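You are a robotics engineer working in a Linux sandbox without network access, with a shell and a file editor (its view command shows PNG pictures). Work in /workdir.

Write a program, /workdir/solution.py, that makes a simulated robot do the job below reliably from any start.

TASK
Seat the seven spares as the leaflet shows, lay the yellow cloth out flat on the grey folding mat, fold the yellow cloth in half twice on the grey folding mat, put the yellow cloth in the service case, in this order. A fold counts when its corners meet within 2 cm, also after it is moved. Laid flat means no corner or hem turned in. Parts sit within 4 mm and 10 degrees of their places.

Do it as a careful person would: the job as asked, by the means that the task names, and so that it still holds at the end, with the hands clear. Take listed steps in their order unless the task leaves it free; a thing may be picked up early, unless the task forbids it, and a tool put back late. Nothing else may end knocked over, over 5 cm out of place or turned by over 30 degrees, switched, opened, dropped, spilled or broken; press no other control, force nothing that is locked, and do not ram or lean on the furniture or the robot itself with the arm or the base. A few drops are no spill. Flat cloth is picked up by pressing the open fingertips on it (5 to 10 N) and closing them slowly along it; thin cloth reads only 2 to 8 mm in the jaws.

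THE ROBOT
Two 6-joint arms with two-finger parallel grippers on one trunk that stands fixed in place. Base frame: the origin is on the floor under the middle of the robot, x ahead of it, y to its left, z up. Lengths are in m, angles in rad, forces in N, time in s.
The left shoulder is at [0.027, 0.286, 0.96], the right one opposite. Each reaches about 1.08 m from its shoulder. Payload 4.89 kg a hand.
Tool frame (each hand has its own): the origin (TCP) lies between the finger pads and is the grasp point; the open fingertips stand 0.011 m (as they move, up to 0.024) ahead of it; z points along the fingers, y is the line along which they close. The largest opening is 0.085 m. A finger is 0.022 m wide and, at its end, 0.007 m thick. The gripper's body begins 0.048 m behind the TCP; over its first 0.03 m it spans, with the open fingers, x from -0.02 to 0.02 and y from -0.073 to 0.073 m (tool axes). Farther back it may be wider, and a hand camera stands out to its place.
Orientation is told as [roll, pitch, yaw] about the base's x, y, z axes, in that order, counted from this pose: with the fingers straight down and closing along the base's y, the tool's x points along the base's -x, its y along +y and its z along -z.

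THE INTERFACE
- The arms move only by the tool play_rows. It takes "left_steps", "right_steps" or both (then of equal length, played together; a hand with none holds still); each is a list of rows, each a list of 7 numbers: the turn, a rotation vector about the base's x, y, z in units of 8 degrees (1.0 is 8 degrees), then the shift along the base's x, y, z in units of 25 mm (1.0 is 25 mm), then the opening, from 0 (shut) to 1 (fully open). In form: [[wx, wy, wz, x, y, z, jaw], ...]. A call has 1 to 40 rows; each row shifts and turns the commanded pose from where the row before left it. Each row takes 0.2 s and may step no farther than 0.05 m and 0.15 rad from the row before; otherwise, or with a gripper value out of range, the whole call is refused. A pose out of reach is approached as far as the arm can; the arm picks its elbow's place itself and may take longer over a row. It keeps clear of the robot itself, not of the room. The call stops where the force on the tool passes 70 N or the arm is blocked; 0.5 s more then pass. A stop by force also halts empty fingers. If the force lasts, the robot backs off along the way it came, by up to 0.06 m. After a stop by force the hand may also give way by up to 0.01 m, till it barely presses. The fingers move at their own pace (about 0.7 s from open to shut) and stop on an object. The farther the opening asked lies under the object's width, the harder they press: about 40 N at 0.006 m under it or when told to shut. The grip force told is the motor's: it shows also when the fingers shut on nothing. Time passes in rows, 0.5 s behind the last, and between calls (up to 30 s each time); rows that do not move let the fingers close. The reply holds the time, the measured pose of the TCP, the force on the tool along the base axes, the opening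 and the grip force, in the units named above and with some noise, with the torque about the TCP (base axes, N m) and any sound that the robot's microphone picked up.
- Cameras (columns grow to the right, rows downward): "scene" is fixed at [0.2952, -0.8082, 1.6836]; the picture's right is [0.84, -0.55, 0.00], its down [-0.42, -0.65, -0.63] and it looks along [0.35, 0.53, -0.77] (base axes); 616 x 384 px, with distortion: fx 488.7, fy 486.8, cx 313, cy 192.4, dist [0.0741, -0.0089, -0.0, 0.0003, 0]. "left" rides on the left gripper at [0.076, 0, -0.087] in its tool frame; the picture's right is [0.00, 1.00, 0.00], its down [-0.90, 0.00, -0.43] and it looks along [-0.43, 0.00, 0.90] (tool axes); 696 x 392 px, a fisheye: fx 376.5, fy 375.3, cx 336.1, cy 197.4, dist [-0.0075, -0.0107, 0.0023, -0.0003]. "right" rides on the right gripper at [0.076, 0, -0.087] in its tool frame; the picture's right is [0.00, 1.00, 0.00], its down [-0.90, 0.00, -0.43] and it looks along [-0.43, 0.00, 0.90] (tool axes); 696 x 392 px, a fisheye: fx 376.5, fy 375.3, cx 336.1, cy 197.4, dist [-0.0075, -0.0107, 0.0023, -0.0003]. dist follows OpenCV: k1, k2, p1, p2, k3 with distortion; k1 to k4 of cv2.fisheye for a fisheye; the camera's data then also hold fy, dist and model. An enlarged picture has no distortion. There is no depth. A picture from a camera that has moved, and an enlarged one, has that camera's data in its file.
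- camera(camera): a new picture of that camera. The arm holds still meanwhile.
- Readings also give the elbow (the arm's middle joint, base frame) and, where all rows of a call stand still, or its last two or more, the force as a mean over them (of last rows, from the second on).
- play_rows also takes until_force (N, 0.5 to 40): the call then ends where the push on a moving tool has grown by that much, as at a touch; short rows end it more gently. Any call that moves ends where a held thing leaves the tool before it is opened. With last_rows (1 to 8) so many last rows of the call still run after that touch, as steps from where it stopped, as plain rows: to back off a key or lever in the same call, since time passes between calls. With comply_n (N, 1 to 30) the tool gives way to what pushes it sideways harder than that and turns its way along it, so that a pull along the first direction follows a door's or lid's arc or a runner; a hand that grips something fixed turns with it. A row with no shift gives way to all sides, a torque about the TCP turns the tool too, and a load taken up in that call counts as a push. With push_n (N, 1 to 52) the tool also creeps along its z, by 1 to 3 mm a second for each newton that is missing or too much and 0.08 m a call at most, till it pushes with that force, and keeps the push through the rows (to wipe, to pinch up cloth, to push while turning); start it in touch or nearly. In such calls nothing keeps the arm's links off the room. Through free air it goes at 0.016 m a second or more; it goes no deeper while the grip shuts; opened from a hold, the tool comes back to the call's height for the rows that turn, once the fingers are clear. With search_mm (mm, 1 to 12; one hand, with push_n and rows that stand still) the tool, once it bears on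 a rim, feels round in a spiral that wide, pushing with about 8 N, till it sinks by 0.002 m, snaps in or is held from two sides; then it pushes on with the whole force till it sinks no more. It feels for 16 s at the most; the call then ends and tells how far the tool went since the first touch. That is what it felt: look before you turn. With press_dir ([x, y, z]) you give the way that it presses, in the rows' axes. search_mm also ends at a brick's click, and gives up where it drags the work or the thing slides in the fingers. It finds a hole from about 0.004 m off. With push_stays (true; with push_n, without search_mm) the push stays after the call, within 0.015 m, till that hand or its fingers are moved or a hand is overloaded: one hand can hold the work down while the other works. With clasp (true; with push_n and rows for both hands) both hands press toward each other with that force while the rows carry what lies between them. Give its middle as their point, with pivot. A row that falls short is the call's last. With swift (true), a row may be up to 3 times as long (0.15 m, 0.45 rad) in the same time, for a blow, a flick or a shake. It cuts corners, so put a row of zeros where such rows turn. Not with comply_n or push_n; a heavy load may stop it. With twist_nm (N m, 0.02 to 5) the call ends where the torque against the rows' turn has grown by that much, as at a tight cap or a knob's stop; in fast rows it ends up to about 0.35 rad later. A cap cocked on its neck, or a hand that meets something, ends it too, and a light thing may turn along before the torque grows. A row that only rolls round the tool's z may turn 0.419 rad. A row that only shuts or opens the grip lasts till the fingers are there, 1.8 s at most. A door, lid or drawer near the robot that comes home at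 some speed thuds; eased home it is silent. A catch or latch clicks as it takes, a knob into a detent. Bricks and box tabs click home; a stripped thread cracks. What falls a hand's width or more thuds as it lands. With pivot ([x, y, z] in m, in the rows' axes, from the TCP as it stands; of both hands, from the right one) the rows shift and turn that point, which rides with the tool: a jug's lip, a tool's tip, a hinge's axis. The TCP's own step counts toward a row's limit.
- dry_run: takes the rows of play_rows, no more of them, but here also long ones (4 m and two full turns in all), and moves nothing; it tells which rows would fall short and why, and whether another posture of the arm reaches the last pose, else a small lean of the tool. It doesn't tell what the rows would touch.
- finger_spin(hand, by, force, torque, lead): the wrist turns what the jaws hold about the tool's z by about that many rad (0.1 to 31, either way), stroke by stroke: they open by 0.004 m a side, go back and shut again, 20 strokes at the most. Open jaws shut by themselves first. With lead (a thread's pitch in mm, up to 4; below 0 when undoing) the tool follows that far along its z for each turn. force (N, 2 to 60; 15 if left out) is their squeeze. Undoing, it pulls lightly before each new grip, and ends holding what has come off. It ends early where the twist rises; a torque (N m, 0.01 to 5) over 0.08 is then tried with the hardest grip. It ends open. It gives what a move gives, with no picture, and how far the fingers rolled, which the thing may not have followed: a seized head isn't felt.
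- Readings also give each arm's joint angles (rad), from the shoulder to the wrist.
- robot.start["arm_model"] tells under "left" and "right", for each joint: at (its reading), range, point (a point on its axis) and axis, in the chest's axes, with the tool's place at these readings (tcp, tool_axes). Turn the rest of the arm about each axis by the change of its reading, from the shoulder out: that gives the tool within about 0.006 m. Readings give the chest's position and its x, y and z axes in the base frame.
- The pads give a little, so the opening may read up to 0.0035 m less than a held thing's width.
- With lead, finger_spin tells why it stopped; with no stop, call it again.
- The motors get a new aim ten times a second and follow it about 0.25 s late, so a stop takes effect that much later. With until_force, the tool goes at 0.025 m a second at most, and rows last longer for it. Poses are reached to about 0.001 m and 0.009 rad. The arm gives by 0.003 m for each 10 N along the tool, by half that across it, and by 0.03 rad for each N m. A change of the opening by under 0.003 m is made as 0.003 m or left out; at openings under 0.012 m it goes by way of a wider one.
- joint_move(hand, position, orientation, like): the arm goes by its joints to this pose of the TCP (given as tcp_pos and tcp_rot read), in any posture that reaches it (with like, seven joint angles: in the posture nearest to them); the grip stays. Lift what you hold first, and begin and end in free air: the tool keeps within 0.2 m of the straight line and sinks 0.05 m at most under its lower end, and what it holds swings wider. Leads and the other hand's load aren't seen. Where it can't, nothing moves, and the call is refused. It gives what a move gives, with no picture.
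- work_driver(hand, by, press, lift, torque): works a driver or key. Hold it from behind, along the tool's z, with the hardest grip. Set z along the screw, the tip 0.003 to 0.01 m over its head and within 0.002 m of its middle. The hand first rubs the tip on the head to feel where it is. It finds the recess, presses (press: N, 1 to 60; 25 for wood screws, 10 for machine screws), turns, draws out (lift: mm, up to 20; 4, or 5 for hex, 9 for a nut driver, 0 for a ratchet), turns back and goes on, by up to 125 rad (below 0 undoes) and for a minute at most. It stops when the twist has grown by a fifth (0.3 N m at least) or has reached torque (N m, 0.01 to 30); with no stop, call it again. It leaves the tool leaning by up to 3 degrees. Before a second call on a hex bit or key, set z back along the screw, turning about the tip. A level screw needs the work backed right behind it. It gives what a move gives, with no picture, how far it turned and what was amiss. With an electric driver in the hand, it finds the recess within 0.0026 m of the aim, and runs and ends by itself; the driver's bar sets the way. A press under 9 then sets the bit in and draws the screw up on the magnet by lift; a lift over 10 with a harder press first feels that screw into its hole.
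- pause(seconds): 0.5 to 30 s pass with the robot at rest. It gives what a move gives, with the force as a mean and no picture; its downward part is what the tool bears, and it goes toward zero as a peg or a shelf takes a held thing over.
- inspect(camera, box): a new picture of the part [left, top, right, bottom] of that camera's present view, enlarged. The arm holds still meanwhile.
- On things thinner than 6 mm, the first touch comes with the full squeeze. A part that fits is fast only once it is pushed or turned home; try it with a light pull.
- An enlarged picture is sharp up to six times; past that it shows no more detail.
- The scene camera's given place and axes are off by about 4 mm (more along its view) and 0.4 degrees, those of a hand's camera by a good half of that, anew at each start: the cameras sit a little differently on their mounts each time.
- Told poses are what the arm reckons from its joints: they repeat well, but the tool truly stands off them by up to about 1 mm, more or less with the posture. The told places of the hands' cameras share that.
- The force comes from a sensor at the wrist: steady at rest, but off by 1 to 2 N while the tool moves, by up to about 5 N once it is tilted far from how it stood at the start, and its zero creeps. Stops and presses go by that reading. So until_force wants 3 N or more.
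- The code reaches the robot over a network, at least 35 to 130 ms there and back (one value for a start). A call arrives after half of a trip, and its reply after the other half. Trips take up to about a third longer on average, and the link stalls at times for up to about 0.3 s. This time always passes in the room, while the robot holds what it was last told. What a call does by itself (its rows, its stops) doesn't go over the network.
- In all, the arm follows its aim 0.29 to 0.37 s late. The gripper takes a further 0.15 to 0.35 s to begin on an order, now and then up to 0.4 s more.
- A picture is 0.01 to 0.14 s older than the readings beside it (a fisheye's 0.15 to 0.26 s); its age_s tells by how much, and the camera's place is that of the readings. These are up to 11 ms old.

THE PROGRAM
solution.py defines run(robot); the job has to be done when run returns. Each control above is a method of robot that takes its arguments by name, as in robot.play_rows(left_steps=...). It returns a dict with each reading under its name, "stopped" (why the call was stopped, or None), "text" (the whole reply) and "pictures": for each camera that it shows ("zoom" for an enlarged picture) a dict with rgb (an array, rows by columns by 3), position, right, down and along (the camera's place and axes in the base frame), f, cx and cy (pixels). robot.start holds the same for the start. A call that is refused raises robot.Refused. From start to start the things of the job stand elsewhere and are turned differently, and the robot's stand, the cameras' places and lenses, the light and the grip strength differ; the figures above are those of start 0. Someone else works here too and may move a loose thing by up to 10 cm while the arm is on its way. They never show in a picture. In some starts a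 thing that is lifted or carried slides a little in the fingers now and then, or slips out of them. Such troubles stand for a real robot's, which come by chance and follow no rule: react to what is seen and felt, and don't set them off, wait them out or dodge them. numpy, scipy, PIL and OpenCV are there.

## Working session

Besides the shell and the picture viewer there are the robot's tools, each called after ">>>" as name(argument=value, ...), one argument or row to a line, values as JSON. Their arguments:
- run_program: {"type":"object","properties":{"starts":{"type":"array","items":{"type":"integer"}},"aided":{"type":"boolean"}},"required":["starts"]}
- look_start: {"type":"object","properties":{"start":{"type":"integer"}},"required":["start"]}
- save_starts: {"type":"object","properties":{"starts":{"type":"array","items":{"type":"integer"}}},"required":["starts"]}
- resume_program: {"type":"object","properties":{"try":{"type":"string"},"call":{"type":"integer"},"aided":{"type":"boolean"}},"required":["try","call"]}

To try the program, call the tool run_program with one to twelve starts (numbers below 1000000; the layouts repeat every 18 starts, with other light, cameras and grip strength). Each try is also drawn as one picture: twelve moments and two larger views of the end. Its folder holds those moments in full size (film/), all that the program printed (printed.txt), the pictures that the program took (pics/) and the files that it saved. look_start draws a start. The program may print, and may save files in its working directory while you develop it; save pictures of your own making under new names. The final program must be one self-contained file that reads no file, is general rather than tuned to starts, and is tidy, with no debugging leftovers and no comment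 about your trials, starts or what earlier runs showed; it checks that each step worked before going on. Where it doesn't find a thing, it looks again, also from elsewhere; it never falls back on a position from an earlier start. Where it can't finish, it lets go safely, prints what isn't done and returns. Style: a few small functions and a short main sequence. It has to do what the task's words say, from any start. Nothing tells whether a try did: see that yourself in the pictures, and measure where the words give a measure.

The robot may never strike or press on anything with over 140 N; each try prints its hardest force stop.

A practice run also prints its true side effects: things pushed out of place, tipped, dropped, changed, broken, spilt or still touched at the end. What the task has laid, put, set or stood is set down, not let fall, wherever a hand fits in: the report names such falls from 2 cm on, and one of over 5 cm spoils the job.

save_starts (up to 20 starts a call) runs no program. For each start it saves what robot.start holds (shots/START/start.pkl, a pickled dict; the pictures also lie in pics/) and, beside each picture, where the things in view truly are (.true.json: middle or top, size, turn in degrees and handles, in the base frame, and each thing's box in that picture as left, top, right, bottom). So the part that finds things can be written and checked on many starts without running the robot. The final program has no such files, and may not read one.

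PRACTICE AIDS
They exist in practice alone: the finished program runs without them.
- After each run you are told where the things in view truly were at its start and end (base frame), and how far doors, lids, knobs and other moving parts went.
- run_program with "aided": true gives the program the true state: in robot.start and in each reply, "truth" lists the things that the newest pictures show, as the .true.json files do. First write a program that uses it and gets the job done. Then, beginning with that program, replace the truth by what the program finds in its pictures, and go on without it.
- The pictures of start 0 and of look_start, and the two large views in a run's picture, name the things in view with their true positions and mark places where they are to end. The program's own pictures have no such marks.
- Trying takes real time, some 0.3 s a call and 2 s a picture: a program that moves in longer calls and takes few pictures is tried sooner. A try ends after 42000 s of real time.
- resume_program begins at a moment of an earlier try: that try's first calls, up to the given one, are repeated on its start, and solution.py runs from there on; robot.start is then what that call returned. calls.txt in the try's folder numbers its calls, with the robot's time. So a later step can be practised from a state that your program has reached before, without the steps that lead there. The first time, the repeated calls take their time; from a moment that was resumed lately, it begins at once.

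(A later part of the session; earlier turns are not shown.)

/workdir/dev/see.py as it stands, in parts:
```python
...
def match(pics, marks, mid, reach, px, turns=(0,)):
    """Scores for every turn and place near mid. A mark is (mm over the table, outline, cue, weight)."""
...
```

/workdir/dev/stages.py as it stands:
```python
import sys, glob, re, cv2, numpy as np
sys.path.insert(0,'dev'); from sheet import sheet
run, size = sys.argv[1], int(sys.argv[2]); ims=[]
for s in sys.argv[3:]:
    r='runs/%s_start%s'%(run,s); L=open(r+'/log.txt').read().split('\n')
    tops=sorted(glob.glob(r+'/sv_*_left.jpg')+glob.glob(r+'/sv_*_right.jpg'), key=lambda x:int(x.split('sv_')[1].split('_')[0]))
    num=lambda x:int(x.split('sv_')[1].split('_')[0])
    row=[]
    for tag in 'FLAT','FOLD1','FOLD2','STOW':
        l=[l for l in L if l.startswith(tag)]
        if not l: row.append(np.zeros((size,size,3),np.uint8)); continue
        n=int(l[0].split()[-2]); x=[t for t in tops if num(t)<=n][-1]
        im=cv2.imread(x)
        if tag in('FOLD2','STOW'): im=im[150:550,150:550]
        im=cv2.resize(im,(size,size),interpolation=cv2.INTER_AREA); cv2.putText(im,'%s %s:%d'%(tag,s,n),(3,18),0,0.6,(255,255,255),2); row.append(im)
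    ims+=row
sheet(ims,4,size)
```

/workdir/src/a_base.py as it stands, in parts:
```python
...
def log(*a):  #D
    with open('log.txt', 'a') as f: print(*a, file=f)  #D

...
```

>>> run_program(
  starts=[108,109,110,111,112,113,115,116,117,120,121,122],
  aided=true,
)

```text
start 108: the program ran to its end; ended at 493 s after 244 calls; force stops 0; side effects: none; picture: runs/128_start108/film.png
truly, at the start (base frame, m): oil bottle middle [0.934, -0.503, 0.782], turned -118.0 degrees; grease pot middle [0.675, -0.454, 0.762], turned -106.0 degrees; filter cartridge middle [0.686, -0.575, 0.764], turned 101.0 degrees; spare relay middle [0.744, -0.593, 0.762], turned -172.0 degrees; shock absorber middle [0.751, -0.52, 0.77], turned -180.0 degrees; suction cup middle [0.637, -0.559, 0.761], turned 163.0 degrees; suction cup middle [0.776, -0.453, 0.761], turned 144.0 degrees; yellow cloth middle [0.683, 0.315, 0.757], its own corners [[0.713, 0.378, 0.741], [0.668, 0.319, 0.741], [0.639, 0.185, 0.741], [0.685, 0.328, 0.776]], 21% lying open; grey folding mat top [0.688, -0.007, 0.742], turned -90.0 degrees; case top [0.611, -0.3, 0.744], turned -90.0 degrees; service case middle [0.67, -0.3, 0.752], turned -90.0 degrees
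truly, at the end (base frame, m): oil bottle middle [0.934, -0.503, 0.782], turned -118.0 degrees; grease pot middle [0.675, -0.454, 0.762], turned -106.0 degrees; filter cartridge middle [0.686, -0.575, 0.764], turned 101.0 degrees; spare relay middle [0.744, -0.593, 0.762], turned -172.0 degrees; shock absorber middle [0.751, -0.52, 0.77], turned -180.0 degrees; suction cup middle [0.637, -0.559, 0.761], turned 163.0 degrees; suction cup middle [0.776, -0.453, 0.761], turned 144.0 degrees; yellow cloth middle [0.605, -0.3, 0.75], its own corners [[0.655, -0.364, 0.745], [0.658, -0.373, 0.757], [0.665, -0.374, 0.757], [0.658, -0.364, 0.746]], 26% lying open; grey folding mat top [0.688, -0.007, 0.742], turned -90.0 degrees; case top [0.611, -0.3, 0.744], turned -90.0 degrees; yellow plug middle [0.662, 0.664, 0.747], turned -90.0 degrees; service case middle [0.67, -0.3, 0.752], turned -90.0 degrees

start 109: the program ran to its end; ended at 537 s after 265 calls; force stops 0; side effects: none; picture: runs/128_start109/film.png
truly, at the start (base frame, m): oil bottle middle [0.94, -0.318, 0.782], turned -106.0 degrees; grease pot middle [0.653, -0.298, 0.762], turned 153.0 degrees; filter cartridge middle [0.619, -0.382, 0.764], turned -80.0 degrees; spare relay middle [0.674, -0.489, 0.762], turned -115.0 degrees; shock absorber middle [0.721, -0.434, 0.77], turned 25.0 degrees; suction cup middle [0.855, -0.425, 0.761], turned -136.0 degrees; suction cup middle [0.769, -0.311, 0.761], turned -42.0 degrees; yellow cloth middle [0.759, 0.424, 0.756], its own corners [[0.757, 0.506, 0.741], [0.727, 0.438, 0.742], [0.779, 0.29, 0.743], [0.815, 0.422, 0.741]], 22% lying open; grey folding mat top [0.788, 0.143, 0.742], turned -90.0 degrees; case top [0.711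, -0.15, 0.744], turned -90.0 degrees; service case middle [0.77, -0.15, 0.752], turned -90.0 degrees; leaflet middle [1.109, -0.19, 0.873], turned -98.0 degrees
truly, at the end (base frame, m): oil bottle middle [0.94, -0.318, 0.782], turned -106.0 degrees; grease pot middle [0.653, -0.298, 0.762], turned 153.0 degrees; filter cartridge middle [0.619, -0.382, 0.764], turned -80.0 degrees; spare relay middle [0.674, -0.489, 0.762], turned -115.0 degrees; shock absorber middle [0.721, -0.434, 0.77], turned 25.0 degrees; suction cup middle [0.855, -0.425, 0.761], turned -136.0 degrees; suction cup middle [0.769, -0.311, 0.761], turned -42.0 degrees; yellow cloth middle [0.71, -0.147, 0.751], its own corners [[0.789, -0.179, 0.746], [0.688, -0.123, 0.758], [0.768, -0.226, 0.757], [0.751, -0.228, 0.745]], 27% lying open; grey folding mat top [0.788, 0.143, 0.742], turned -90.0 degrees; case top [0.711, -0.15, 0.744], turned -90.0 degrees; yellow plug middle [0.762, 0.814, 0.747], turned -90.0 degrees; service case middle [0.77, -0.15, 0.752], turned -90.0 degrees
not done: the cloth could not be folded and stowed

start 110: the program ran to its end; ended at 452 s after 249 calls; force stops 0; side effects: none; picture: runs/128_start110/film.png
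truly, at the start (base frame, m): oil bottle middle [0.721, -0.407, 0.782], turned 119.0 degrees; grease pot middle [0.813, -0.306, 0.762], turned 61.0 degrees; filter cartridge middle [0.666, -0.454, 0.764], turned -89.0 degrees; spare relay middle [0.462, -0.425, 0.762], turned 104.0 degrees; shock absorber middle [0.487, -0.337, 0.77], turned 34.0 degrees; suction cup middle [0.615, -0.368, 0.761], turned 58.0 degrees; suction cup middle [0.552, -0.362, 0.761], turned -19.0 degrees; yellow cloth middle [0.602, 0.429, 0.756], its own corners [[0.614, 0.514, 0.741], [0.58, 0.437, 0.741], [0.576, 0.295, 0.743], [0.517, 0.454, 0.744]], 29% lying open; grey folding mat top [0.638, 0.143, 0.742], turned -90.0 degrees; case top [0.561, -0.15, 0.744], turned -90.0 degrees; service case middle [0.62, -0.15, 0.752], turned -90.0 degrees
truly, at the end (base frame, m): oil bottle middle [0.721, -0.407, 0.782], turned 119.0 degrees; grease pot middle [0.813, -0.306, 0.762], turned 61.0 degrees; filter cartridge middle [0.666, -0.454, 0.764], turned -89.0 degrees; spare relay middle [0.462, -0.425, 0.762], turned 104.0 degrees; shock absorber middle [0.487, -0.337, 0.77], turned 34.0 degrees; suction cup middle [0.615, -0.368, 0.761], turned 58.0 degrees; suction cup middle [0.552, -0.362, 0.761], turned -19.0 degrees; yellow cloth middle [0.56, -0.151, 0.749], its own corners [[0.619, -0.216, 0.755], [0.625, -0.214, 0.763], [0.619, -0.22, 0.762], [0.614, -0.204, 0.745]], 26% lying open; grey folding mat top [0.638, 0.143, 0.742], turned -90.0 degrees; case top [0.561, -0.15, 0.744], turned -90.0 degrees; yellow plug middle [0.612, 0.814, 0.747], turned -90.0 degrees; service case middle [0.62, -0.15, 0.752], turned -90.0 degrees

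start 111: the program ran to its end; ended at 754 s after 376 calls; force stops 0; side effects: none; picture: runs/128_start111/film.png
truly, at the start (base frame, m): oil bottle middle [0.897, -0.367, 0.782], turned -72.0 degrees; grease pot middle [0.801, -0.446, 0.762], turned -34.0 degrees; filter cartridge middle [0.823, -0.366, 0.764], turned 146.0 degrees; spare relay middle [0.675, -0.389, 0.762], turned -39.0 degrees; shock absorber middle [0.879, -0.519, 0.77], turned 53.0 degrees; suction cup middle [0.674, -0.519, 0.761], turned -158.0 degrees; suction cup middle [0.975, -0.364, 0.761], turned 104.0 degrees; yellow cloth middle [0.827, 0.386, 0.758], its own corners [[0.811, 0.461, 0.741], [0.803, 0.382, 0.743], [0.812, 0.254, 0.743], [0.818, 0.41, 0.8]], 20% lying open; grey folding mat top [0.788, 0.093, 0.742], turned -90.0 degrees; case top [0.711, -0.2, 0.744], turned -90.0 degrees; service case middle [0.77, -0.2, 0.752], turned -90.0 degrees
truly, at the end (base frame, m): oil bottle middle [0.897, -0.367, 0.782], turned -72.0 degrees; grease pot middle [0.801, -0.446, 0.762], turned -34.0 degrees; filter cartridge middle [0.823, -0.366, 0.764], turned 146.0 degrees; spare relay middle [0.675, -0.389, 0.762], turned -39.0 degrees; shock absorber middle [0.879, -0.519, 0.77], turned 53.0 degrees; suction cup middle [0.674, -0.519, 0.761], turned -158.0 degrees; suction cup middle [0.975, -0.364, 0.761], turned 104.0 degrees; yellow cloth middle [0.711, -0.195, 0.752], its own corners [[0.803, -0.207, 0.745], [0.675, -0.192, 0.764], [0.765, -0.268, 0.768], [0.753, -0.257, 0.745]], 26% lying open; grey folding mat top [0.788, 0.093, 0.742], turned -90.0 degrees; case top [0.711, -0.2, 0.744], turned -90.0 degrees; yellow plug middle [0.762,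 0.764, 0.747], turned -90.0 degrees; service case middle [0.77, -0.2, 0.752], turned -90.0 degrees
not done: the cloth could not be folded and stowed

start 112: the program ran to its end; ended at 499 s after 260 calls; force stops 0; side effects: none; picture: runs/128_start112/film.png
truly, at the start (base frame, m): oil bottle middle [0.587, -0.482, 0.782], turned -54.0 degrees; grease pot middle [0.892, -0.469, 0.762], turned 78.0 degrees; filter cartridge middle [0.785, -0.481, 0.764], turned -173.0 degrees; spare relay middle [0.793, -0.647, 0.762], turned -53.0 degrees; shock absorber middle [0.735, -0.557, 0.77], turned -1.0 degrees; suction cup middle [0.668, -0.472, 0.761], turned 156.0 degrees; suction cup middle [0.657, -0.666, 0.761], turned 96.0 degrees; yellow cloth middle [0.782, 0.294, 0.756], its own corners [[0.777, 0.376, 0.741], [0.751, 0.291, 0.742], [0.762, 0.162, 0.743], [0.717, 0.314, 0.746]], 24% lying open; grey folding mat top [0.738, -0.007, 0.742], turned -90.0 degrees; case top [0.661, -0.3, 0.744], turned -90.0 degrees; service case middle [0.72, -0.3, 0.752], turned -90.0 degrees
truly, at the end (base frame, m): oil bottle middle [0.587, -0.482, 0.782], turned -54.0 degrees; grease pot middle [0.892, -0.469, 0.762], turned 78.0 degrees; filter cartridge middle [0.785, -0.481, 0.764], turned -173.0 degrees; spare relay middle [0.793, -0.647, 0.762], turned -53.0 degrees; shock absorber middle [0.735, -0.557, 0.77], turned -1.0 degrees; suction cup middle [0.668, -0.472, 0.761], turned 156.0 degrees; suction cup middle [0.657, -0.666, 0.761], turned 96.0 degrees; yellow cloth middle [0.654, -0.311, 0.75], its own corners [[0.711, -0.381, 0.75], [0.71, -0.373, 0.745], [0.71, -0.377, 0.745], [0.719, -0.378, 0.745]], 25% lying open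; grey folding mat top [0.738, -0.007, 0.742], turned -90.0 degrees; case top [0.661, -0.3, 0.744], turned -90.0 degrees; yellow plug middle [0.712, 0.664, 0.747], turned -90.0 degrees; service case middle [0.72, -0.3, 0.752], turned -90.0 degrees

start 113: the program ran to its end; ended at 431 s after 228 calls; force stops 0; side effects: none; picture: runs/128_start113/film.png
truly, at the start (base frame, m): oil bottle middle [0.745, -0.353, 0.782], turned -79.0 degrees; grease pot middle [0.556, -0.467, 0.762], turned -44.0 degrees; filter cartridge middle [0.623, -0.359, 0.764], turned -164.0 degrees; spare relay middle [0.72, -0.419, 0.762], turned -159.0 degrees; shock absorber middle [0.656, -0.448, 0.77], turned -2.0 degrees; suction cup middle [0.812, -0.382, 0.761], turned -62.0 degrees; suction cup middle [0.687, -0.347, 0.761], turned 118.0 degrees; yellow cloth middle [0.692, 0.316, 0.759], its own corners [[0.726, 0.387, 0.741], [0.675, 0.313, 0.742], [0.617, 0.207, 0.743], [0.639, 0.377, 0.745]], 27% lying open; grey folding mat top [0.688, 0.093, 0.742], turned -90.0 degrees; case top [0.611, -0.2, 0.744], turned -90.0 degrees; service case middle [0.67, -0.2, 0.752], turned -90.0 degrees
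truly, at the end (base frame, m): oil bottle middle [0.745, -0.353, 0.782], turned -79.0 degrees; grease pot middle [0.556, -0.467, 0.762], turned -44.0 degrees; filter cartridge middle [0.623, -0.359, 0.764], turned -164.0 degrees; spare relay middle [0.72, -0.419, 0.762], turned -159.0 degrees; shock absorber middle [0.656, -0.448, 0.77], turned -2.0 degrees; suction cup middle [0.812, -0.382, 0.761], turned -62.0 degrees; suction cup middle [0.687, -0.347, 0.761], turned 118.0 degrees; yellow cloth middle [0.609, -0.2, 0.75], its own corners [[0.663, -0.266, 0.747], [0.671, -0.269, 0.749], [0.668, -0.27, 0.752], [0.665, -0.264, 0.745]], 26% lying open; grey folding mat top [0.688, 0.093, 0.742], turned -90.0 degrees; case top [0.611, -0.2, 0.744], turned -90.0 degrees; yellow plug middle [0.662, 0.764, 0.747], turned -90.0 degrees; service case middle [0.67, -0.2, 0.752], turned -90.0 degrees

start 115: the program ran to its end; ended at 636 s after 335 calls; force stops 0; side effects: none; picture: runs/128_start115/film.png
truly, at the start (base frame, m): oil bottle middle [0.706, -0.586, 0.782], turned 12.0 degrees; grease pot middle [0.834, -0.428, 0.762], turned 146.0 degrees; filter cartridge middle [0.678, -0.408, 0.764], turned -180.0 degrees; spare relay middle [0.714, -0.457, 0.762], turned 127.0 degrees; shock absorber middle [0.579, -0.393, 0.77], turned -14.0 degrees; suction cup middle [0.63, -0.455, 0.761], turned 70.0 degrees; suction cup middle [0.784, -0.562, 0.761], turned -161.0 degrees; yellow cloth middle [0.682, 0.306, 0.756], its own corners [[0.669, 0.399, 0.741], [0.664, 0.311, 0.741], [0.666, 0.165, 0.743], [0.779, 0.339, 0.741]], 31% lying open; grey folding mat top [0.738, 0.043, 0.742], turned -90.0 degrees; case top [0.661,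 -0.25, 0.744], turned -90.0 degrees; service case middle [0.72, -0.25, 0.752], turned -90.0 degrees
truly, at the end (base frame, m): oil bottle middle [0.706, -0.586, 0.782], turned 12.0 degrees; grease pot middle [0.834, -0.428, 0.762], turned 146.0 degrees; filter cartridge middle [0.678, -0.408, 0.764], turned -180.0 degrees; spare relay middle [0.714, -0.457, 0.762], turned 127.0 degrees; shock absorber middle [0.579, -0.393, 0.77], turned -14.0 degrees; suction cup middle [0.63, -0.455, 0.761], turned 70.0 degrees; suction cup middle [0.784, -0.562, 0.761], turned -161.0 degrees; yellow cloth middle [0.654, -0.246, 0.75], its own corners [[0.714, -0.309, 0.748], [0.714, -0.301, 0.749], [0.713, -0.312, 0.751], [0.721, -0.311, 0.748]], 26% lying open; grey folding mat top [0.738, 0.043, 0.742], turned -90.0 degrees; case top [0.661, -0.25, 0.744], turned -90.0 degrees; yellow plug middle [0.712, 0.714, 0.747], turned -90.0 degrees; service case middle [0.72, -0.25, 0.752], turned -90.0 degrees

start 116: the program ran to its end; ended at 503 s after 260 calls; force stops 0; side effects: none; picture: runs/128_start116/film.png
truly, at the start (base frame, m): oil bottle middle [0.915, -0.437, 0.782], turned -35.0 degrees; grease pot middle [0.866, -0.615, 0.762], turned 156.0 degrees; filter cartridge middle [0.664, -0.47, 0.764], turned -76.0 degrees; spare relay middle [0.787, -0.508, 0.762], turned 1.0 degrees; shock absorber middle [0.716, -0.5, 0.77], turned 161.0 degrees; suction cup middle [0.672, -0.546, 0.761], turned 86.0 degrees; suction cup middle [0.764, -0.58, 0.761], turned 141.0 degrees; yellow cloth middle [0.816, 0.244, 0.756], its own corners [[0.833, 0.31, 0.741], [0.793, 0.242, 0.742], [0.776, 0.12, 0.749], [0.844, 0.247, 0.774]], 20%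 lying open; grey folding mat top [0.788, -0.007, 0.742], turned -90.0 degrees; case top [0.711, -0.3, 0.744], turned -90.0 degrees; service case middle [0.77, -0.3, 0.752], turned -90.0 degrees
truly, at the end (base frame, m): oil bottle middle [0.915, -0.437, 0.782], turned -35.0 degrees; grease pot middle [0.866, -0.615, 0.762], turned 156.0 degrees; filter cartridge middle [0.664, -0.47, 0.764], turned -76.0 degrees; spare relay middle [0.787, -0.508, 0.762], turned 1.0 degrees; shock absorber middle [0.716, -0.5, 0.77], turned 161.0 degrees; suction cup middle [0.672, -0.546, 0.761], turned 86.0 degrees; suction cup middle [0.764, -0.58, 0.761], turned 141.0 degrees; yellow cloth middle [0.704, -0.302, 0.75], its own corners [[0.763, -0.367, 0.745], [0.759, -0.368, 0.755], [0.769, -0.371, 0.752], [0.759, -0.367, 0.746]], 25% lying open; grey folding mat top [0.788, -0.007, 0.742], turned -90.0 degrees; case top [0.711, -0.3, 0.744], turned -90.0 degrees; yellow plug middle [0.762, 0.664, 0.747], turned -90.0 degrees; service case middle [0.77, -0.3, 0.752], turned -90.0 degrees

start 117: the program ran to its end; ended at 534 s after 289 calls; force stops 0; side effects: none; picture: runs/128_start117/film.png
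truly, at the start (base frame, m): oil bottle middle [0.596, -0.418, 0.782], turned -74.0 degrees; grease pot middle [0.727, -0.577, 0.762], turned 83.0 degrees; filter cartridge middle [0.535, -0.46, 0.764], turned -36.0 degrees; spare relay middle [0.771, -0.384, 0.762], turned -3.0 degrees; shock absorber middle [0.689, -0.383, 0.77], turned -36.0 degrees; suction cup middle [0.827, -0.437, 0.761], turned 128.0 degrees; suction cup middle [0.541, -0.405, 0.761], turned -92.0 degrees; yellow cloth middle [0.605, 0.3, 0.759], its own corners [[0.655, 0.361, 0.741], [0.65, 0.301, 0.741], [0.519, 0.244, 0.741], [0.649, 0.259, 0.741]], 24% lying open; grey folding mat top [0.688, 0.043, 0.742], turned -90.0 degrees; case top [0.611, -0.25, 0.744], turned -90.0 degrees; service case middle [0.67, -0.25, 0.752], turned -90.0 degrees
truly, at the end (base frame, m): oil bottle middle [0.596, -0.418, 0.782], turned -74.0 degrees; grease pot middle [0.727, -0.577, 0.762], turned 83.0 degrees; filter cartridge middle [0.535, -0.46, 0.764], turned -36.0 degrees; spare relay middle [0.771, -0.384, 0.762], turned -3.0 degrees; shock absorber middle [0.689, -0.383, 0.77], turned -36.0 degrees; suction cup middle [0.827, -0.437, 0.761], turned 128.0 degrees; suction cup middle [0.541, -0.405, 0.761], turned -92.0 degrees; yellow cloth middle [0.619, -0.237, 0.752], its own corners [[0.648, -0.316, 0.745], [0.707, -0.2, 0.769], [0.654, -0.318, 0.747], [0.657, -0.321, 0.745]], 25% lying open; grey folding mat top [0.688, 0.043, 0.742], turned -90.0 degrees; case top [0.611, -0.25, 0.744], turned -90.0 degrees; yellow plug middle [0.662, 0.714, 0.747], turned -90.0 degrees; service case middle [0.67, -0.25, 0.752], turned -90.0 degrees
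not done: the cloth could not be folded and stowed

start 120: the program ran to its end; ended at 423 s after 226 calls; force stops 0; side effects: none; picture: runs/128_start120/film.png
truly, at the start (base frame, m): oil bottle middle [0.884, -0.511, 0.782], turned -78.0 degrees; grease pot middle [0.577, -0.48, 0.762], turned -122.0 degrees; filter cartridge middle [0.588, -0.416, 0.764], turned -89.0 degrees; spare relay middle [0.734, -0.395, 0.762], turned 105.0 degrees; shock absorber middle [0.796, -0.54, 0.77], turned -61.0 degrees; suction cup middle [0.629, -0.556, 0.761], turned 43.0 degrees; suction cup middle [0.948, -0.373, 0.761], turned 165.0 degrees; yellow cloth middle [0.7, 0.299, 0.758], its own corners [[0.691, 0.383, 0.741], [0.677, 0.3, 0.742], [0.701, 0.168, 0.743], [0.615, 0.303, 0.745]], 29% lying open; grey folding mat top [0.738, 0.043, 0.742], turned -90.0 degrees; case top [0.661, -0.25, 0.744], turned -90.0 degrees; service case middle [0.72, -0.25, 0.752], turned -90.0 degrees
truly, at the end (base frame, m): oil bottle middle [0.884, -0.511, 0.782], turned -78.0 degrees; grease pot middle [0.577, -0.48, 0.762], turned -122.0 degrees; filter cartridge middle [0.588, -0.416, 0.764], turned -89.0 degrees; spare relay middle [0.734, -0.395, 0.762], turned 105.0 degrees; shock absorber middle [0.796, -0.54, 0.77], turned -61.0 degrees; suction cup middle [0.629, -0.556, 0.761], turned 43.0 degrees; suction cup middle [0.948, -0.373, 0.761], turned 165.0 degrees; yellow cloth middle [0.656, -0.252, 0.749], its own corners [[0.713, -0.32, 0.751], [0.72, -0.319, 0.759], [0.715, -0.321, 0.762], [0.71, -0.315, 0.745]], 26% lying open; grey folding mat top [0.738, 0.043, 0.742], turned -90.0 degrees; case top [0.661, -0.25, 0.744], turned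 -90.0 degrees; yellow plug middle [0.712, 0.714, 0.747], turned -90.0 degrees; service case middle [0.72, -0.25, 0.752], turned -90.0 degrees

start 121: the program ran to its end; ended at 693 s after 333 calls; force stops 0; side effects: none; picture: runs/128_start121/film.png
truly, at the start (base frame, m): oil bottle middle [0.629, -0.302, 0.782], turned 110.0 degrees; grease pot middle [0.757, -0.445, 0.762], turned -88.0 degrees; filter cartridge middle [0.938, -0.156, 0.764], turned -130.0 degrees; spare relay middle [0.847, -0.306, 0.762], turned -53.0 degrees; shock absorber middle [0.693, -0.402, 0.77], turned -120.0 degrees; suction cup middle [0.921, -0.241, 0.761], turned -131.0 degrees; suction cup middle [0.77, -0.298, 0.761], turned 11.0 degrees; yellow cloth middle [0.667, 0.476, 0.757], its own corners [[0.698, 0.539, 0.741], [0.663, 0.471, 0.741], [0.618, 0.352, 0.748], [0.591, 0.523, 0.741]], 27% lying open; grey folding mat top [0.738, 0.193, 0.742], turned -90.0 degrees; case top [0.661, -0.1, 0.744], turned -90.0 degrees; service case middle [0.72, -0.1, 0.752], turned -90.0 degrees
truly, at the end (base frame, m): oil bottle middle [0.629, -0.302, 0.782], turned 110.0 degrees; grease pot middle [0.757, -0.445, 0.762], turned -88.0 degrees; filter cartridge middle [0.938, -0.156, 0.764], turned -130.0 degrees; spare relay middle [0.847, -0.306, 0.762], turned -53.0 degrees; shock absorber middle [0.693, -0.402, 0.77], turned -120.0 degrees; suction cup middle [0.921, -0.241, 0.761], turned -131.0 degrees; suction cup middle [0.77, -0.298, 0.761], turned 11.0 degrees; yellow cloth middle [0.659, -0.097, 0.752], its own corners [[0.72, -0.166, 0.761], [0.714, -0.154, 0.759], [0.713, -0.157, 0.754], [0.717, -0.161, 0.765]], 25% lying open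; grey folding mat top [0.738, 0.193, 0.742], turned -90.0 degrees; case top [0.661, -0.1, 0.744], turned -90.0 degrees; yellow plug middle [0.712, 0.864, 0.747], turned -90.0 degrees; service case middle [0.72, -0.1, 0.752], turned -90.0 degrees

start 122: the program ran to its end; ended at 482 s after 264 calls; force stops 0; side effects: none; picture: runs/128_start122/film.png
truly, at the start (base frame, m): oil bottle middle [0.74, -0.381, 0.782], turned -55.0 degrees; grease pot middle [0.772, -0.297, 0.762], turned 154.0 degrees; filter cartridge middle [0.901, -0.245, 0.764], turned 14.0 degrees; spare relay middle [0.696, -0.284, 0.762], turned 16.0 degrees; shock absorber middle [0.582, -0.279, 0.77], turned -59.0 degrees; suction cup middle [0.528, -0.294, 0.761], turned 20.0 degrees; suction cup middle [0.531, -0.45, 0.761], turned 20.0 degrees; yellow cloth middle [0.675, 0.438, 0.757], its own corners [[0.701, 0.497, 0.741], [0.661, 0.436, 0.742], [0.589, 0.335, 0.743], [0.711, 0.442, 0.769]], 20% lying open; grey folding mat top [0.688, 0.193, 0.742], turned -90.0 degrees; case top [0.611, -0.1, 0.744], turned -90.0 degrees; service case middle [0.67, -0.1, 0.752], turned -90.0 degrees
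truly, at the end (base frame, m): oil bottle middle [0.74, -0.381, 0.782], turned -55.0 degrees; grease pot middle [0.772, -0.297, 0.762], turned 154.0 degrees; filter cartridge middle [0.901, -0.245, 0.764], turned 14.0 degrees; spare relay middle [0.696, -0.284, 0.762], turned 16.0 degrees; shock absorber middle [0.582, -0.279, 0.77], turned -59.0 degrees; suction cup middle [0.528, -0.294, 0.761], turned 20.0 degrees; suction cup middle [0.531, -0.45, 0.761], turned 20.0 degrees; yellow cloth middle [0.61, -0.103, 0.748], its own corners [[0.672, -0.167, 0.745], [0.671, -0.168, 0.746], [0.68, -0.166, 0.749], [0.674, -0.167, 0.753]], 26% lying open; grey folding mat top [0.688, 0.193, 0.742], turned -90.0 degrees; case top [0.611, -0.1, 0.744], turned -90.0 degrees; yellow plug middle [0.662, 0.864, 0.747], turned -90.0 degrees; service case middle [0.67, -0.1, 0.752], turned -90.0 degrees
```

```bash
cd /workdir; cat > dev/ends.py <<'EOF'
import sys,glob
for r in sorted(glob.glob('runs/%s_start*'%sys.argv[1]), key=lambda r:int(r.split('start')[1])):
    if sys.argv[2:] and r.split('start')[1] not in sys.argv[2:]: continue
    L=open(r+'/log.txt').read().split('\n'); s=int(r.split('start')[1]); print('==',s,'layout',s%18)
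    k=next((i for i,l in enumerate(L) if l.startswith('FLAT')),len(L)-3)
    out=''
    for l in L[k:]:
        if any(t in l for t in ('FLAT','FOLD','STOW','GAPS','SHAPE','hang','not done','STOPPED','SHORT','Error','LANDED','SOUND')): print(l[:170])
        elif any(t in l for t in (' faces',' pinch ',' gathered',' tighten',' stowed')): print('     ',l.split(')')[1].split('p=')[0], l[l.find('w='):].split(' ')[0], l.split(' ')[-1])
EOF
python3 dev/ends.py 128 | awk '/^     /{printf "%s", $0; f=1; next} {if(f) print ""; f=0; print}' | tr -s ' '
```

```text
== 108 layout 0
FLAT 186 372
 GAPS [277, 273, 274, 270, 389, 385] 2d [277, 273, 274, 270, 389, 385] z [4. 0. 0. 1.] 1.0
 gathered left w=0.0024 g=39 gathered right w=0.0024 g=40
 hang [19. 19.]
 SHAPE [ 5.8 1.2 4.4 -0.7] fill 1.017 tips [0.9 1.8 0.6 0.8]
FOLD1 1 197 407
 GAPS [275, 271, 5, 10, 280, 266] 2d [275, 271, 5, 10, 280, 266] z [ 0. -6. -7. 3.] 0.51
 faces45 left w=0.0024 g=40 faces45 right w=0.0024 g=40Traceback (most recent call last):
  File "/workdir/dev/ends.py", line 9, in <module>
    elif any(t in l for t in (' faces',' pinch ',' gathered',' tighten',' stowed')): print('     ',l.split(')')[1].split('p=')[0], l[l.find('w='):].split(' ')[0], l.split(' ')[-1])
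                                                                                                   ~~~~~~~~~~~~^^^
IndexError: list index out of range
```

```bash
cd /workdir; python3 dev/stages.py 128 400 109 111 117 110
```

```text
(no output)
```

View /tmp/a.png

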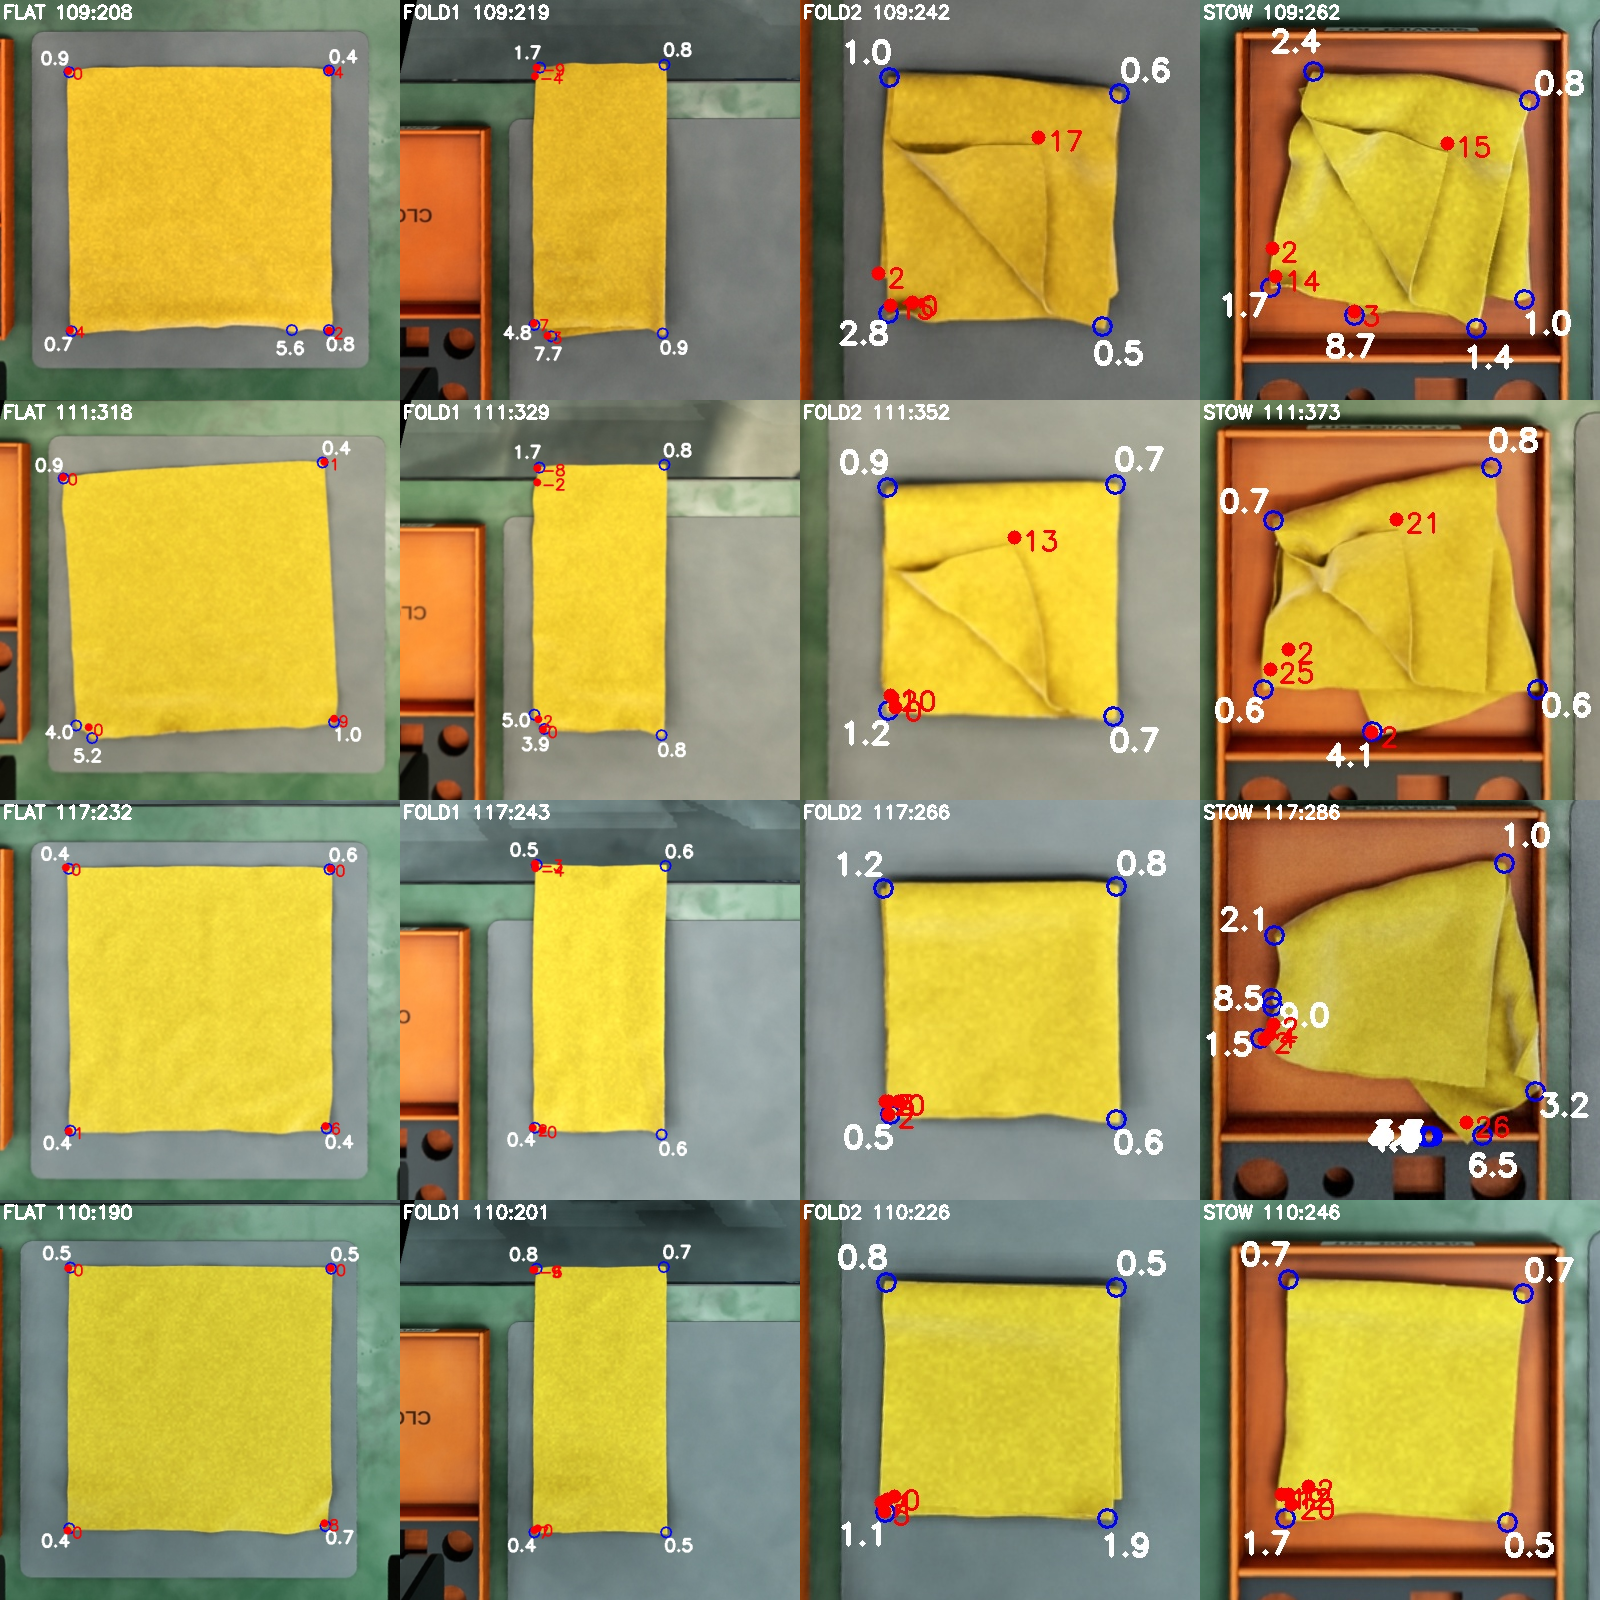

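```bash
cd /workdir; cat > dev/ends.py <<'EOF'
import sys,glob,re
for r in sorted(glob.glob('runs/%s_start*'%sys.argv[1]), key=lambda r:int(r.split('start')[1])):
    if sys.argv[2:] and r.split('start')[1] not in sys.argv[2:]: continue
    L=open(r+'/log.txt').read().split('\n'); s=int(r.split('start')[1]); print('==',s,'layout',s%18)
    k=next((i for i,l in enumerate(L) if l.startswith('FLAT')),len(L)-3)
    out=''; stage=None
    for l in L[k:]:
        m=re.match(r'\s*(\d+)\s+\d+s\(\s*\d+\) (\w+)\s+(\w+).* w=(\S+) .*g=(\d+)',l)
        if m:
            if m[2] not in ('up','draped','over','gathered'): out+=' %s:%s %.1f/%s'%(m[2],m[3][0],float(m[4])*1000,m[5])
        elif 'SHAPE' in l or ' hang ' in l: out+=' '+re.sub(' +',' ',l.strip()).replace('SHAPE','')
        elif any(t in l for t in ('not done','STOPPED','SHORT','Error','LANDED','SOUND')): out+=' !'+l[:100]
        elif re.match('FLAT|FOLD|STOW',l): stage=l
        elif 'GAPS' in l and stage:
            g=eval(l[l.find('['):l.find(']')+1]); g2=eval(l[l.find('2d')+3:l.find(' z ')])
            gs='' if 'FLAT' in stage else (g[2:4] if 'FOLD1' in stage else (max(g),max(g2)))
            print(' ',stage,gs,re.sub(' +',' ',l[l.find(' z '):]),'|',out); out=''; stage=None
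    if out: print('  ',out)
EOF
python3 dev/ends.py 128
```

```text
== 108 layout 0
  FLAT 186 372   z [4. 0. 0. 1.] 1.0 | 
  FOLD1 1 197 407 [5, 10]  z [ 0. -6. -7. 3.] 0.51 |  hang [19. 19.]  [ 5.8 1.2 4.4 -0.7] fill 1.017 tips [0.9 1.8 0.6 0.8]
  FOLD2 2 220 450 (13, 9)  z [ 0. 11. 11. 1.] 0.27 |  faces45:l 2.4/40 faces45:r 2.4/40  [ 2.2 6.2 -1.2 -0.7] fill 1.022 tips [1.1 0.5 2.7 7.1 0.7]
  STOW 3 241 491 (19, 14)  z [ 2. 14. 14. 3.] 0.26 |  tighten:r 7.9/12 shut:r 7.3/28 pinch:r 6.8/26 stowed:r 6.4/25  [ 1.4 1.4 -0.5 -0.8] fill 1.007 tips [1. 0.5 4.3 8.1 0.6]
== 109 layout 1
  FLAT 208 405   z [2. 4. 0. 4.] 0.99 | 
  FOLD1 None 219 447 [10, 20]  z [ 3. -4. -9. 7.] 0.52 |  hang [17. 19.]  [12.6 -0.7 0.4 2. ] fill 1.016 tips [1.7 4.8 7.7 0.9 0.8]
  FOLD2 2 242 502 (135, 135)  z [ 0. 17. 15. 2.] 0.27 |  faces45:l 2.5/34 faces45:r 7.6/16  [10.9 -2.1 -1.3 0.2] fill 1.015 tips [1. 2.8 0.5 0.6]
  STOW None 262 536 (130, 130)  z [ 3. 15. 14. 2.] 0.27 |  shut:r 8.3/30 pinch:r 7.6/28 stowed:r 7.6/27  [ 1.2 20.6 1.8 -9.2] fill 1.018 tips [1.7 8.7 1.4 1. 0.8 2.4]
    !not done the cloth could not be folded and stowed
== 110 layout 2
  FLAT 190 343   z [0. 0. 0. 8.] 1.0 | 
  FOLD1 1 201 379 [3, 8]  z [ 7. -6. -9. 0.] 0.53 |  hang [18. 18.]  [ 2.5 0.7 1.7 -1.7] fill 1.006 tips [0.8 0.4 0.5 0.7]
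  FOLD2 2 226 419 (12, 11)  z [1. 5. 7. 0.] 0.27 |  faces35:l 11.2/19 faces35:r 2.5/29  [-0.1 5. -1.6 -1.4] fill 1.005 tips [0.8 1.1 1.9 0.5]
  STOW 3 246 450 (24, 17)  z [12. 20. 19. 2.] 0.26 |  shut:r 7.9/27 pinch:r 7.2/25 stowed:r 6.8/24  [ 3.5 -1.1 0.1 1. ] fill 1.018 tips [0.7 1.7 0.5 0.7]
== 111 layout 3
  FLAT 318 613   z [9. 1. 0. 0.] 1.0 | 
  FOLD1 1 329 654 [16, 12]  z [ 0. -2. -8. 2.] 0.5 |  hang [16. 18.]  [ 3.6 -2.2 2.8 1.5] fill 1.005 tips [1.7 5. 3.9 0.8 0.8]
  FOLD2 2 352 714 (125, 124)  z [ 0. 13. 20. 1.] 0.26 |  faces45:l 2.3/24 faces45:r 2.1/4  [-2.9 0.5 2.3 -1. ] fill 0.993 tips [0.9 1.2 0.7 0.7]
  STOW None 373 753 (130, 129)  z [ 2. 21. 25. 2.] 0.26 |  tighten:r 6.1/6 shut:r 4.0/24 pinch:r 3.6/24 stowed:r 3.6/24
    !not done the cloth could not be folded and stowed
== 112 layout 4
  FLAT 203 390   z [0. 3. 0. 0.] 1.0 | 
  FOLD1 1 214 424 [6, 2]  z [-3. 0. 0. -2.] 0.53 |  hang [18. 17.]  [ 2.9 -0.1 0.3 -0.2] fill 1.005 tips [0.7 1.2 0.5 0.6]
  FOLD2 2 237 465 (10, 9)  z [3. 0. 1. 2.] 0.27 |  faces45:l 2.5/35 faces45:r 2.5/34  [ 0.5 2.4 -3.4 -0.8] fill 0.997 tips [1. 0.9 0.7 1.3]
  STOW 3 257 498 (10, 10)  z [7. 2. 2. 2.] 0.25 |  shut:r 7.5/32 pinch:r 7.5/32 stowed:r 7.3/32  [ 2.8 -8.3 -0.5 1.3] fill 0.986 tips [1.1 2.2 0.4 0.6]
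== 113 layout 5
  FLAT 170 315   z [5. 0. 4. 0.] 1.0 | 
  FOLD1 1 182 356 [4, 9]  z [10. -6. -9. 4.] 0.51 |  tighten:l 5.2/3 hang [17. 20.]  [5.8 0.6 2.9 0. ] fill 1.016 tips [0.9 0.6 0.6 0.5]
  FOLD2 2 205 397 (14, 11)  z [ 4. 8. 10. 0.] 0.27 |  faces45:l 2.9/20 faces45:r 2.3/21  [ 1.9 3.1 -0.6 0.5] fill 1.021 tips [1. 1.1 0.4 0.8]
  STOW 3 225 429 (10, 9)  z [4. 6. 9. 2.] 0.26 |  shut:r 8.3/20 pinch:r 7.5/19 stowed:r 7.5/19  [ 1.7 -5.5 -0.2 -1.9] fill 0.984 tips [0.9 0.9 0.5 0.6]
== 115 layout 7
  FLAT 277 516   z [0. 0. 0. 0.] 1.0 | 
  FOLD1 1 289 558 [274, 277]  z [6. 6. 0. 2.] 0.5 |  tighten:l 4.3/3 tighten:r 4.7/2 hang [19. 18.]  [ 3.7 0.7 2.2 -0.2] fill 1.013 tips [0.4 0.7 0.5 0.6]
  FOLD2 2 312 600 (10, 10)  z [3. 3. 6. 4.] 0.27 |  faces45:l 2.7/20 faces45:r 2.3/21  [ 1.3 0.3 -1.4 0.1] fill 1.002 tips [1. 0.5 0.4 0.6]
  STOW 3 332 634 (12, 12)  z [5. 6. 8. 5.] 0.26 |  shut:r 7.4/19 pinch:r 6.6/18 stowed:r 6.6/17  [ 3.3 -7.6 1.9 -0.8] fill 0.992 tips [0.6 1.5 0.6 0.4]
== 116 layout 8
  FLAT 203 379   z [8. 0. 0. 1.] 0.99 | 
  FOLD1 1 214 416 [8, 9]  z [ 0. -5. -8. 4.] 0.5 |  !  SHORT 208 left [  0.8212  -0.1681   0.9186   0.      18.     -10.       0.    ] [ 0.8524 -0.0655   !  SHORT 208 right [  0.5925  -0.1618   0.9176   0.       4.     -25.       0.    ] [ 0.6193 -0.0768  hang [19. 20.]  [ 7.3 1. 1.3 -0.3] fill 1.012 tips [0.5 1.5 1. 0.5]
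  FOLD2 2 237 467 (14, 10)  z [ 0. 10. 10. 0.] 0.27 |  faces45:l 2.8/26 faces45:r 3.2/6  [-0.9 4.1 -1.9 -1.8] fill 1.001 tips [1.1 0.5 0.8 0.6]
  STOW 3 257 501 (12, 11)  z [ 2. 12. 9. 3.] 0.25 |  shut:r 8.4/26 pinch:r 7.6/23 stowed:r 7.1/22  [ 2.7 -4.7 1.5 -1.4] fill 0.995 tips [1. 0.8 0.8 0.5]
== 117 layout 9
  FLAT 232 424   z [1. 6. 0. 0.] 1.0 | 
  FOLD1 1 243 458 [275, 278]  z [ 2. 0. -4. -3.] 0.5 |  hang [19. 19.]  [ 3.5 -3.2 1.4 -0.7] fill 0.995 tips [0.5 0.4 0.6 0.6]
  FOLD2 2 266 500 (10, 10)  z [2. 0. 5. 2.] 0.25 |  faces45:l 2.5/32 faces45:r 2.5/32  [ 1.3 -1.6 1.2 -1. ] fill 1.003 tips [1.2 0.5 0.6 0.8]
  STOW None 286 532 (133, 131)  z [ 2. 26. 4. 2.] 0.25 |  shut:r 8.4/31 pinch:r 8.4/30 stowed:r 8.4/30
    !not done the cloth could not be folded and stowed
== 120 layout 12
  FLAT 169 308   z [1. 0. 0. 0.] 0.99 | 
  FOLD1 1 180 346 [2, 6]  z [ 6. -5. -7. 2.] 0.52 |  hang [17. 18.]  [ 0.7 1.4 2.7 -0.8] fill 1.010 tips [0.6 0.4 0.3 0.9]
  FOLD2 2 203 388 (9, 8)  z [2. 4. 5. 0.] 0.27 |  faces45:l 2.5/42 faces45:r 2.5/41  [ 1.2 0.9 -3.4 -0.9] fill 0.995 tips [0.8 0.9 0.5 0.7]
  STOW 3 223 421 (19, 11)  z [ 8. 16. 19. 2.] 0.26 |  shut:r 7.2/27 pinch:r 7.2/26 stowed:r 7.2/26  [ 2.3 -5.6 0.9 -1.5] fill 0.996 tips [0.6 1.3 0.4 0.6]
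== 121 layout 13
  FLAT 275 562   z [ 0. 11. 0. 0.] 1.0 | 
  FOLD1 1 287 605 [21, 4]  z [-4. 15. 1. -4.] 0.5 |  tighten:l 6.1/2 hang [18. 19.]  [ 2.7 0.6 2.6 -1.1] fill 1.005 tips [0.9 0.6 0.6 0.7]
  FOLD2 2 310 658 (19, 11)  z [18. 12. 0. 16.] 0.26 |  faces45:l 2.7/22 faces45:r 2.3/22  [-4.3 0.7 1.2 -0.9] fill 0.991 tips [1.1 0.6 1.2 0.5]
  STOW 3 330 692 (14, 13)  z [18. 16. 11. 22.] 0.25 |  shut:r 4.9/22 pinch:r 4.9/21 stowed:r 4.9/22  [-5.5 -1.9 1.9 1.3] fill 0.981 tips [1.2 0.7 5.2 5.7 3. 0.5]
== 122 layout 14
  FLAT 207 370   z [7. 0. 1. 0.] 1.0 | 
  FOLD1 1 218 405 [275, 274]  z [ 0. 4. -4. -6.] 0.51 |  hang [21. 17.]  [ 4. 0.4 1.4 -1.3] fill 1.008 tips [0.4 0.8 0.5 0.7]
  FOLD2 2 241 448 (10, 9)  z [0. 2. 4. 7.] 0.26 |  faces45:l 2.3/40 faces45:r 2.3/40  [ 5.9 3. -0.5 0.8] fill 1.031 tips [0.8 0.7 0.5 0.6]
  STOW 3 261 480 (10, 9)  z [ 2. 3. 6. 10.] 0.26 |  shut:r 8.9/40 pinch:r 7.3/34 stowed:r 6.9/34  [ 3.3 -1.8 1.2 -0.4] fill 1.012 tips [0.7 0.8 0.4 0.5]
```

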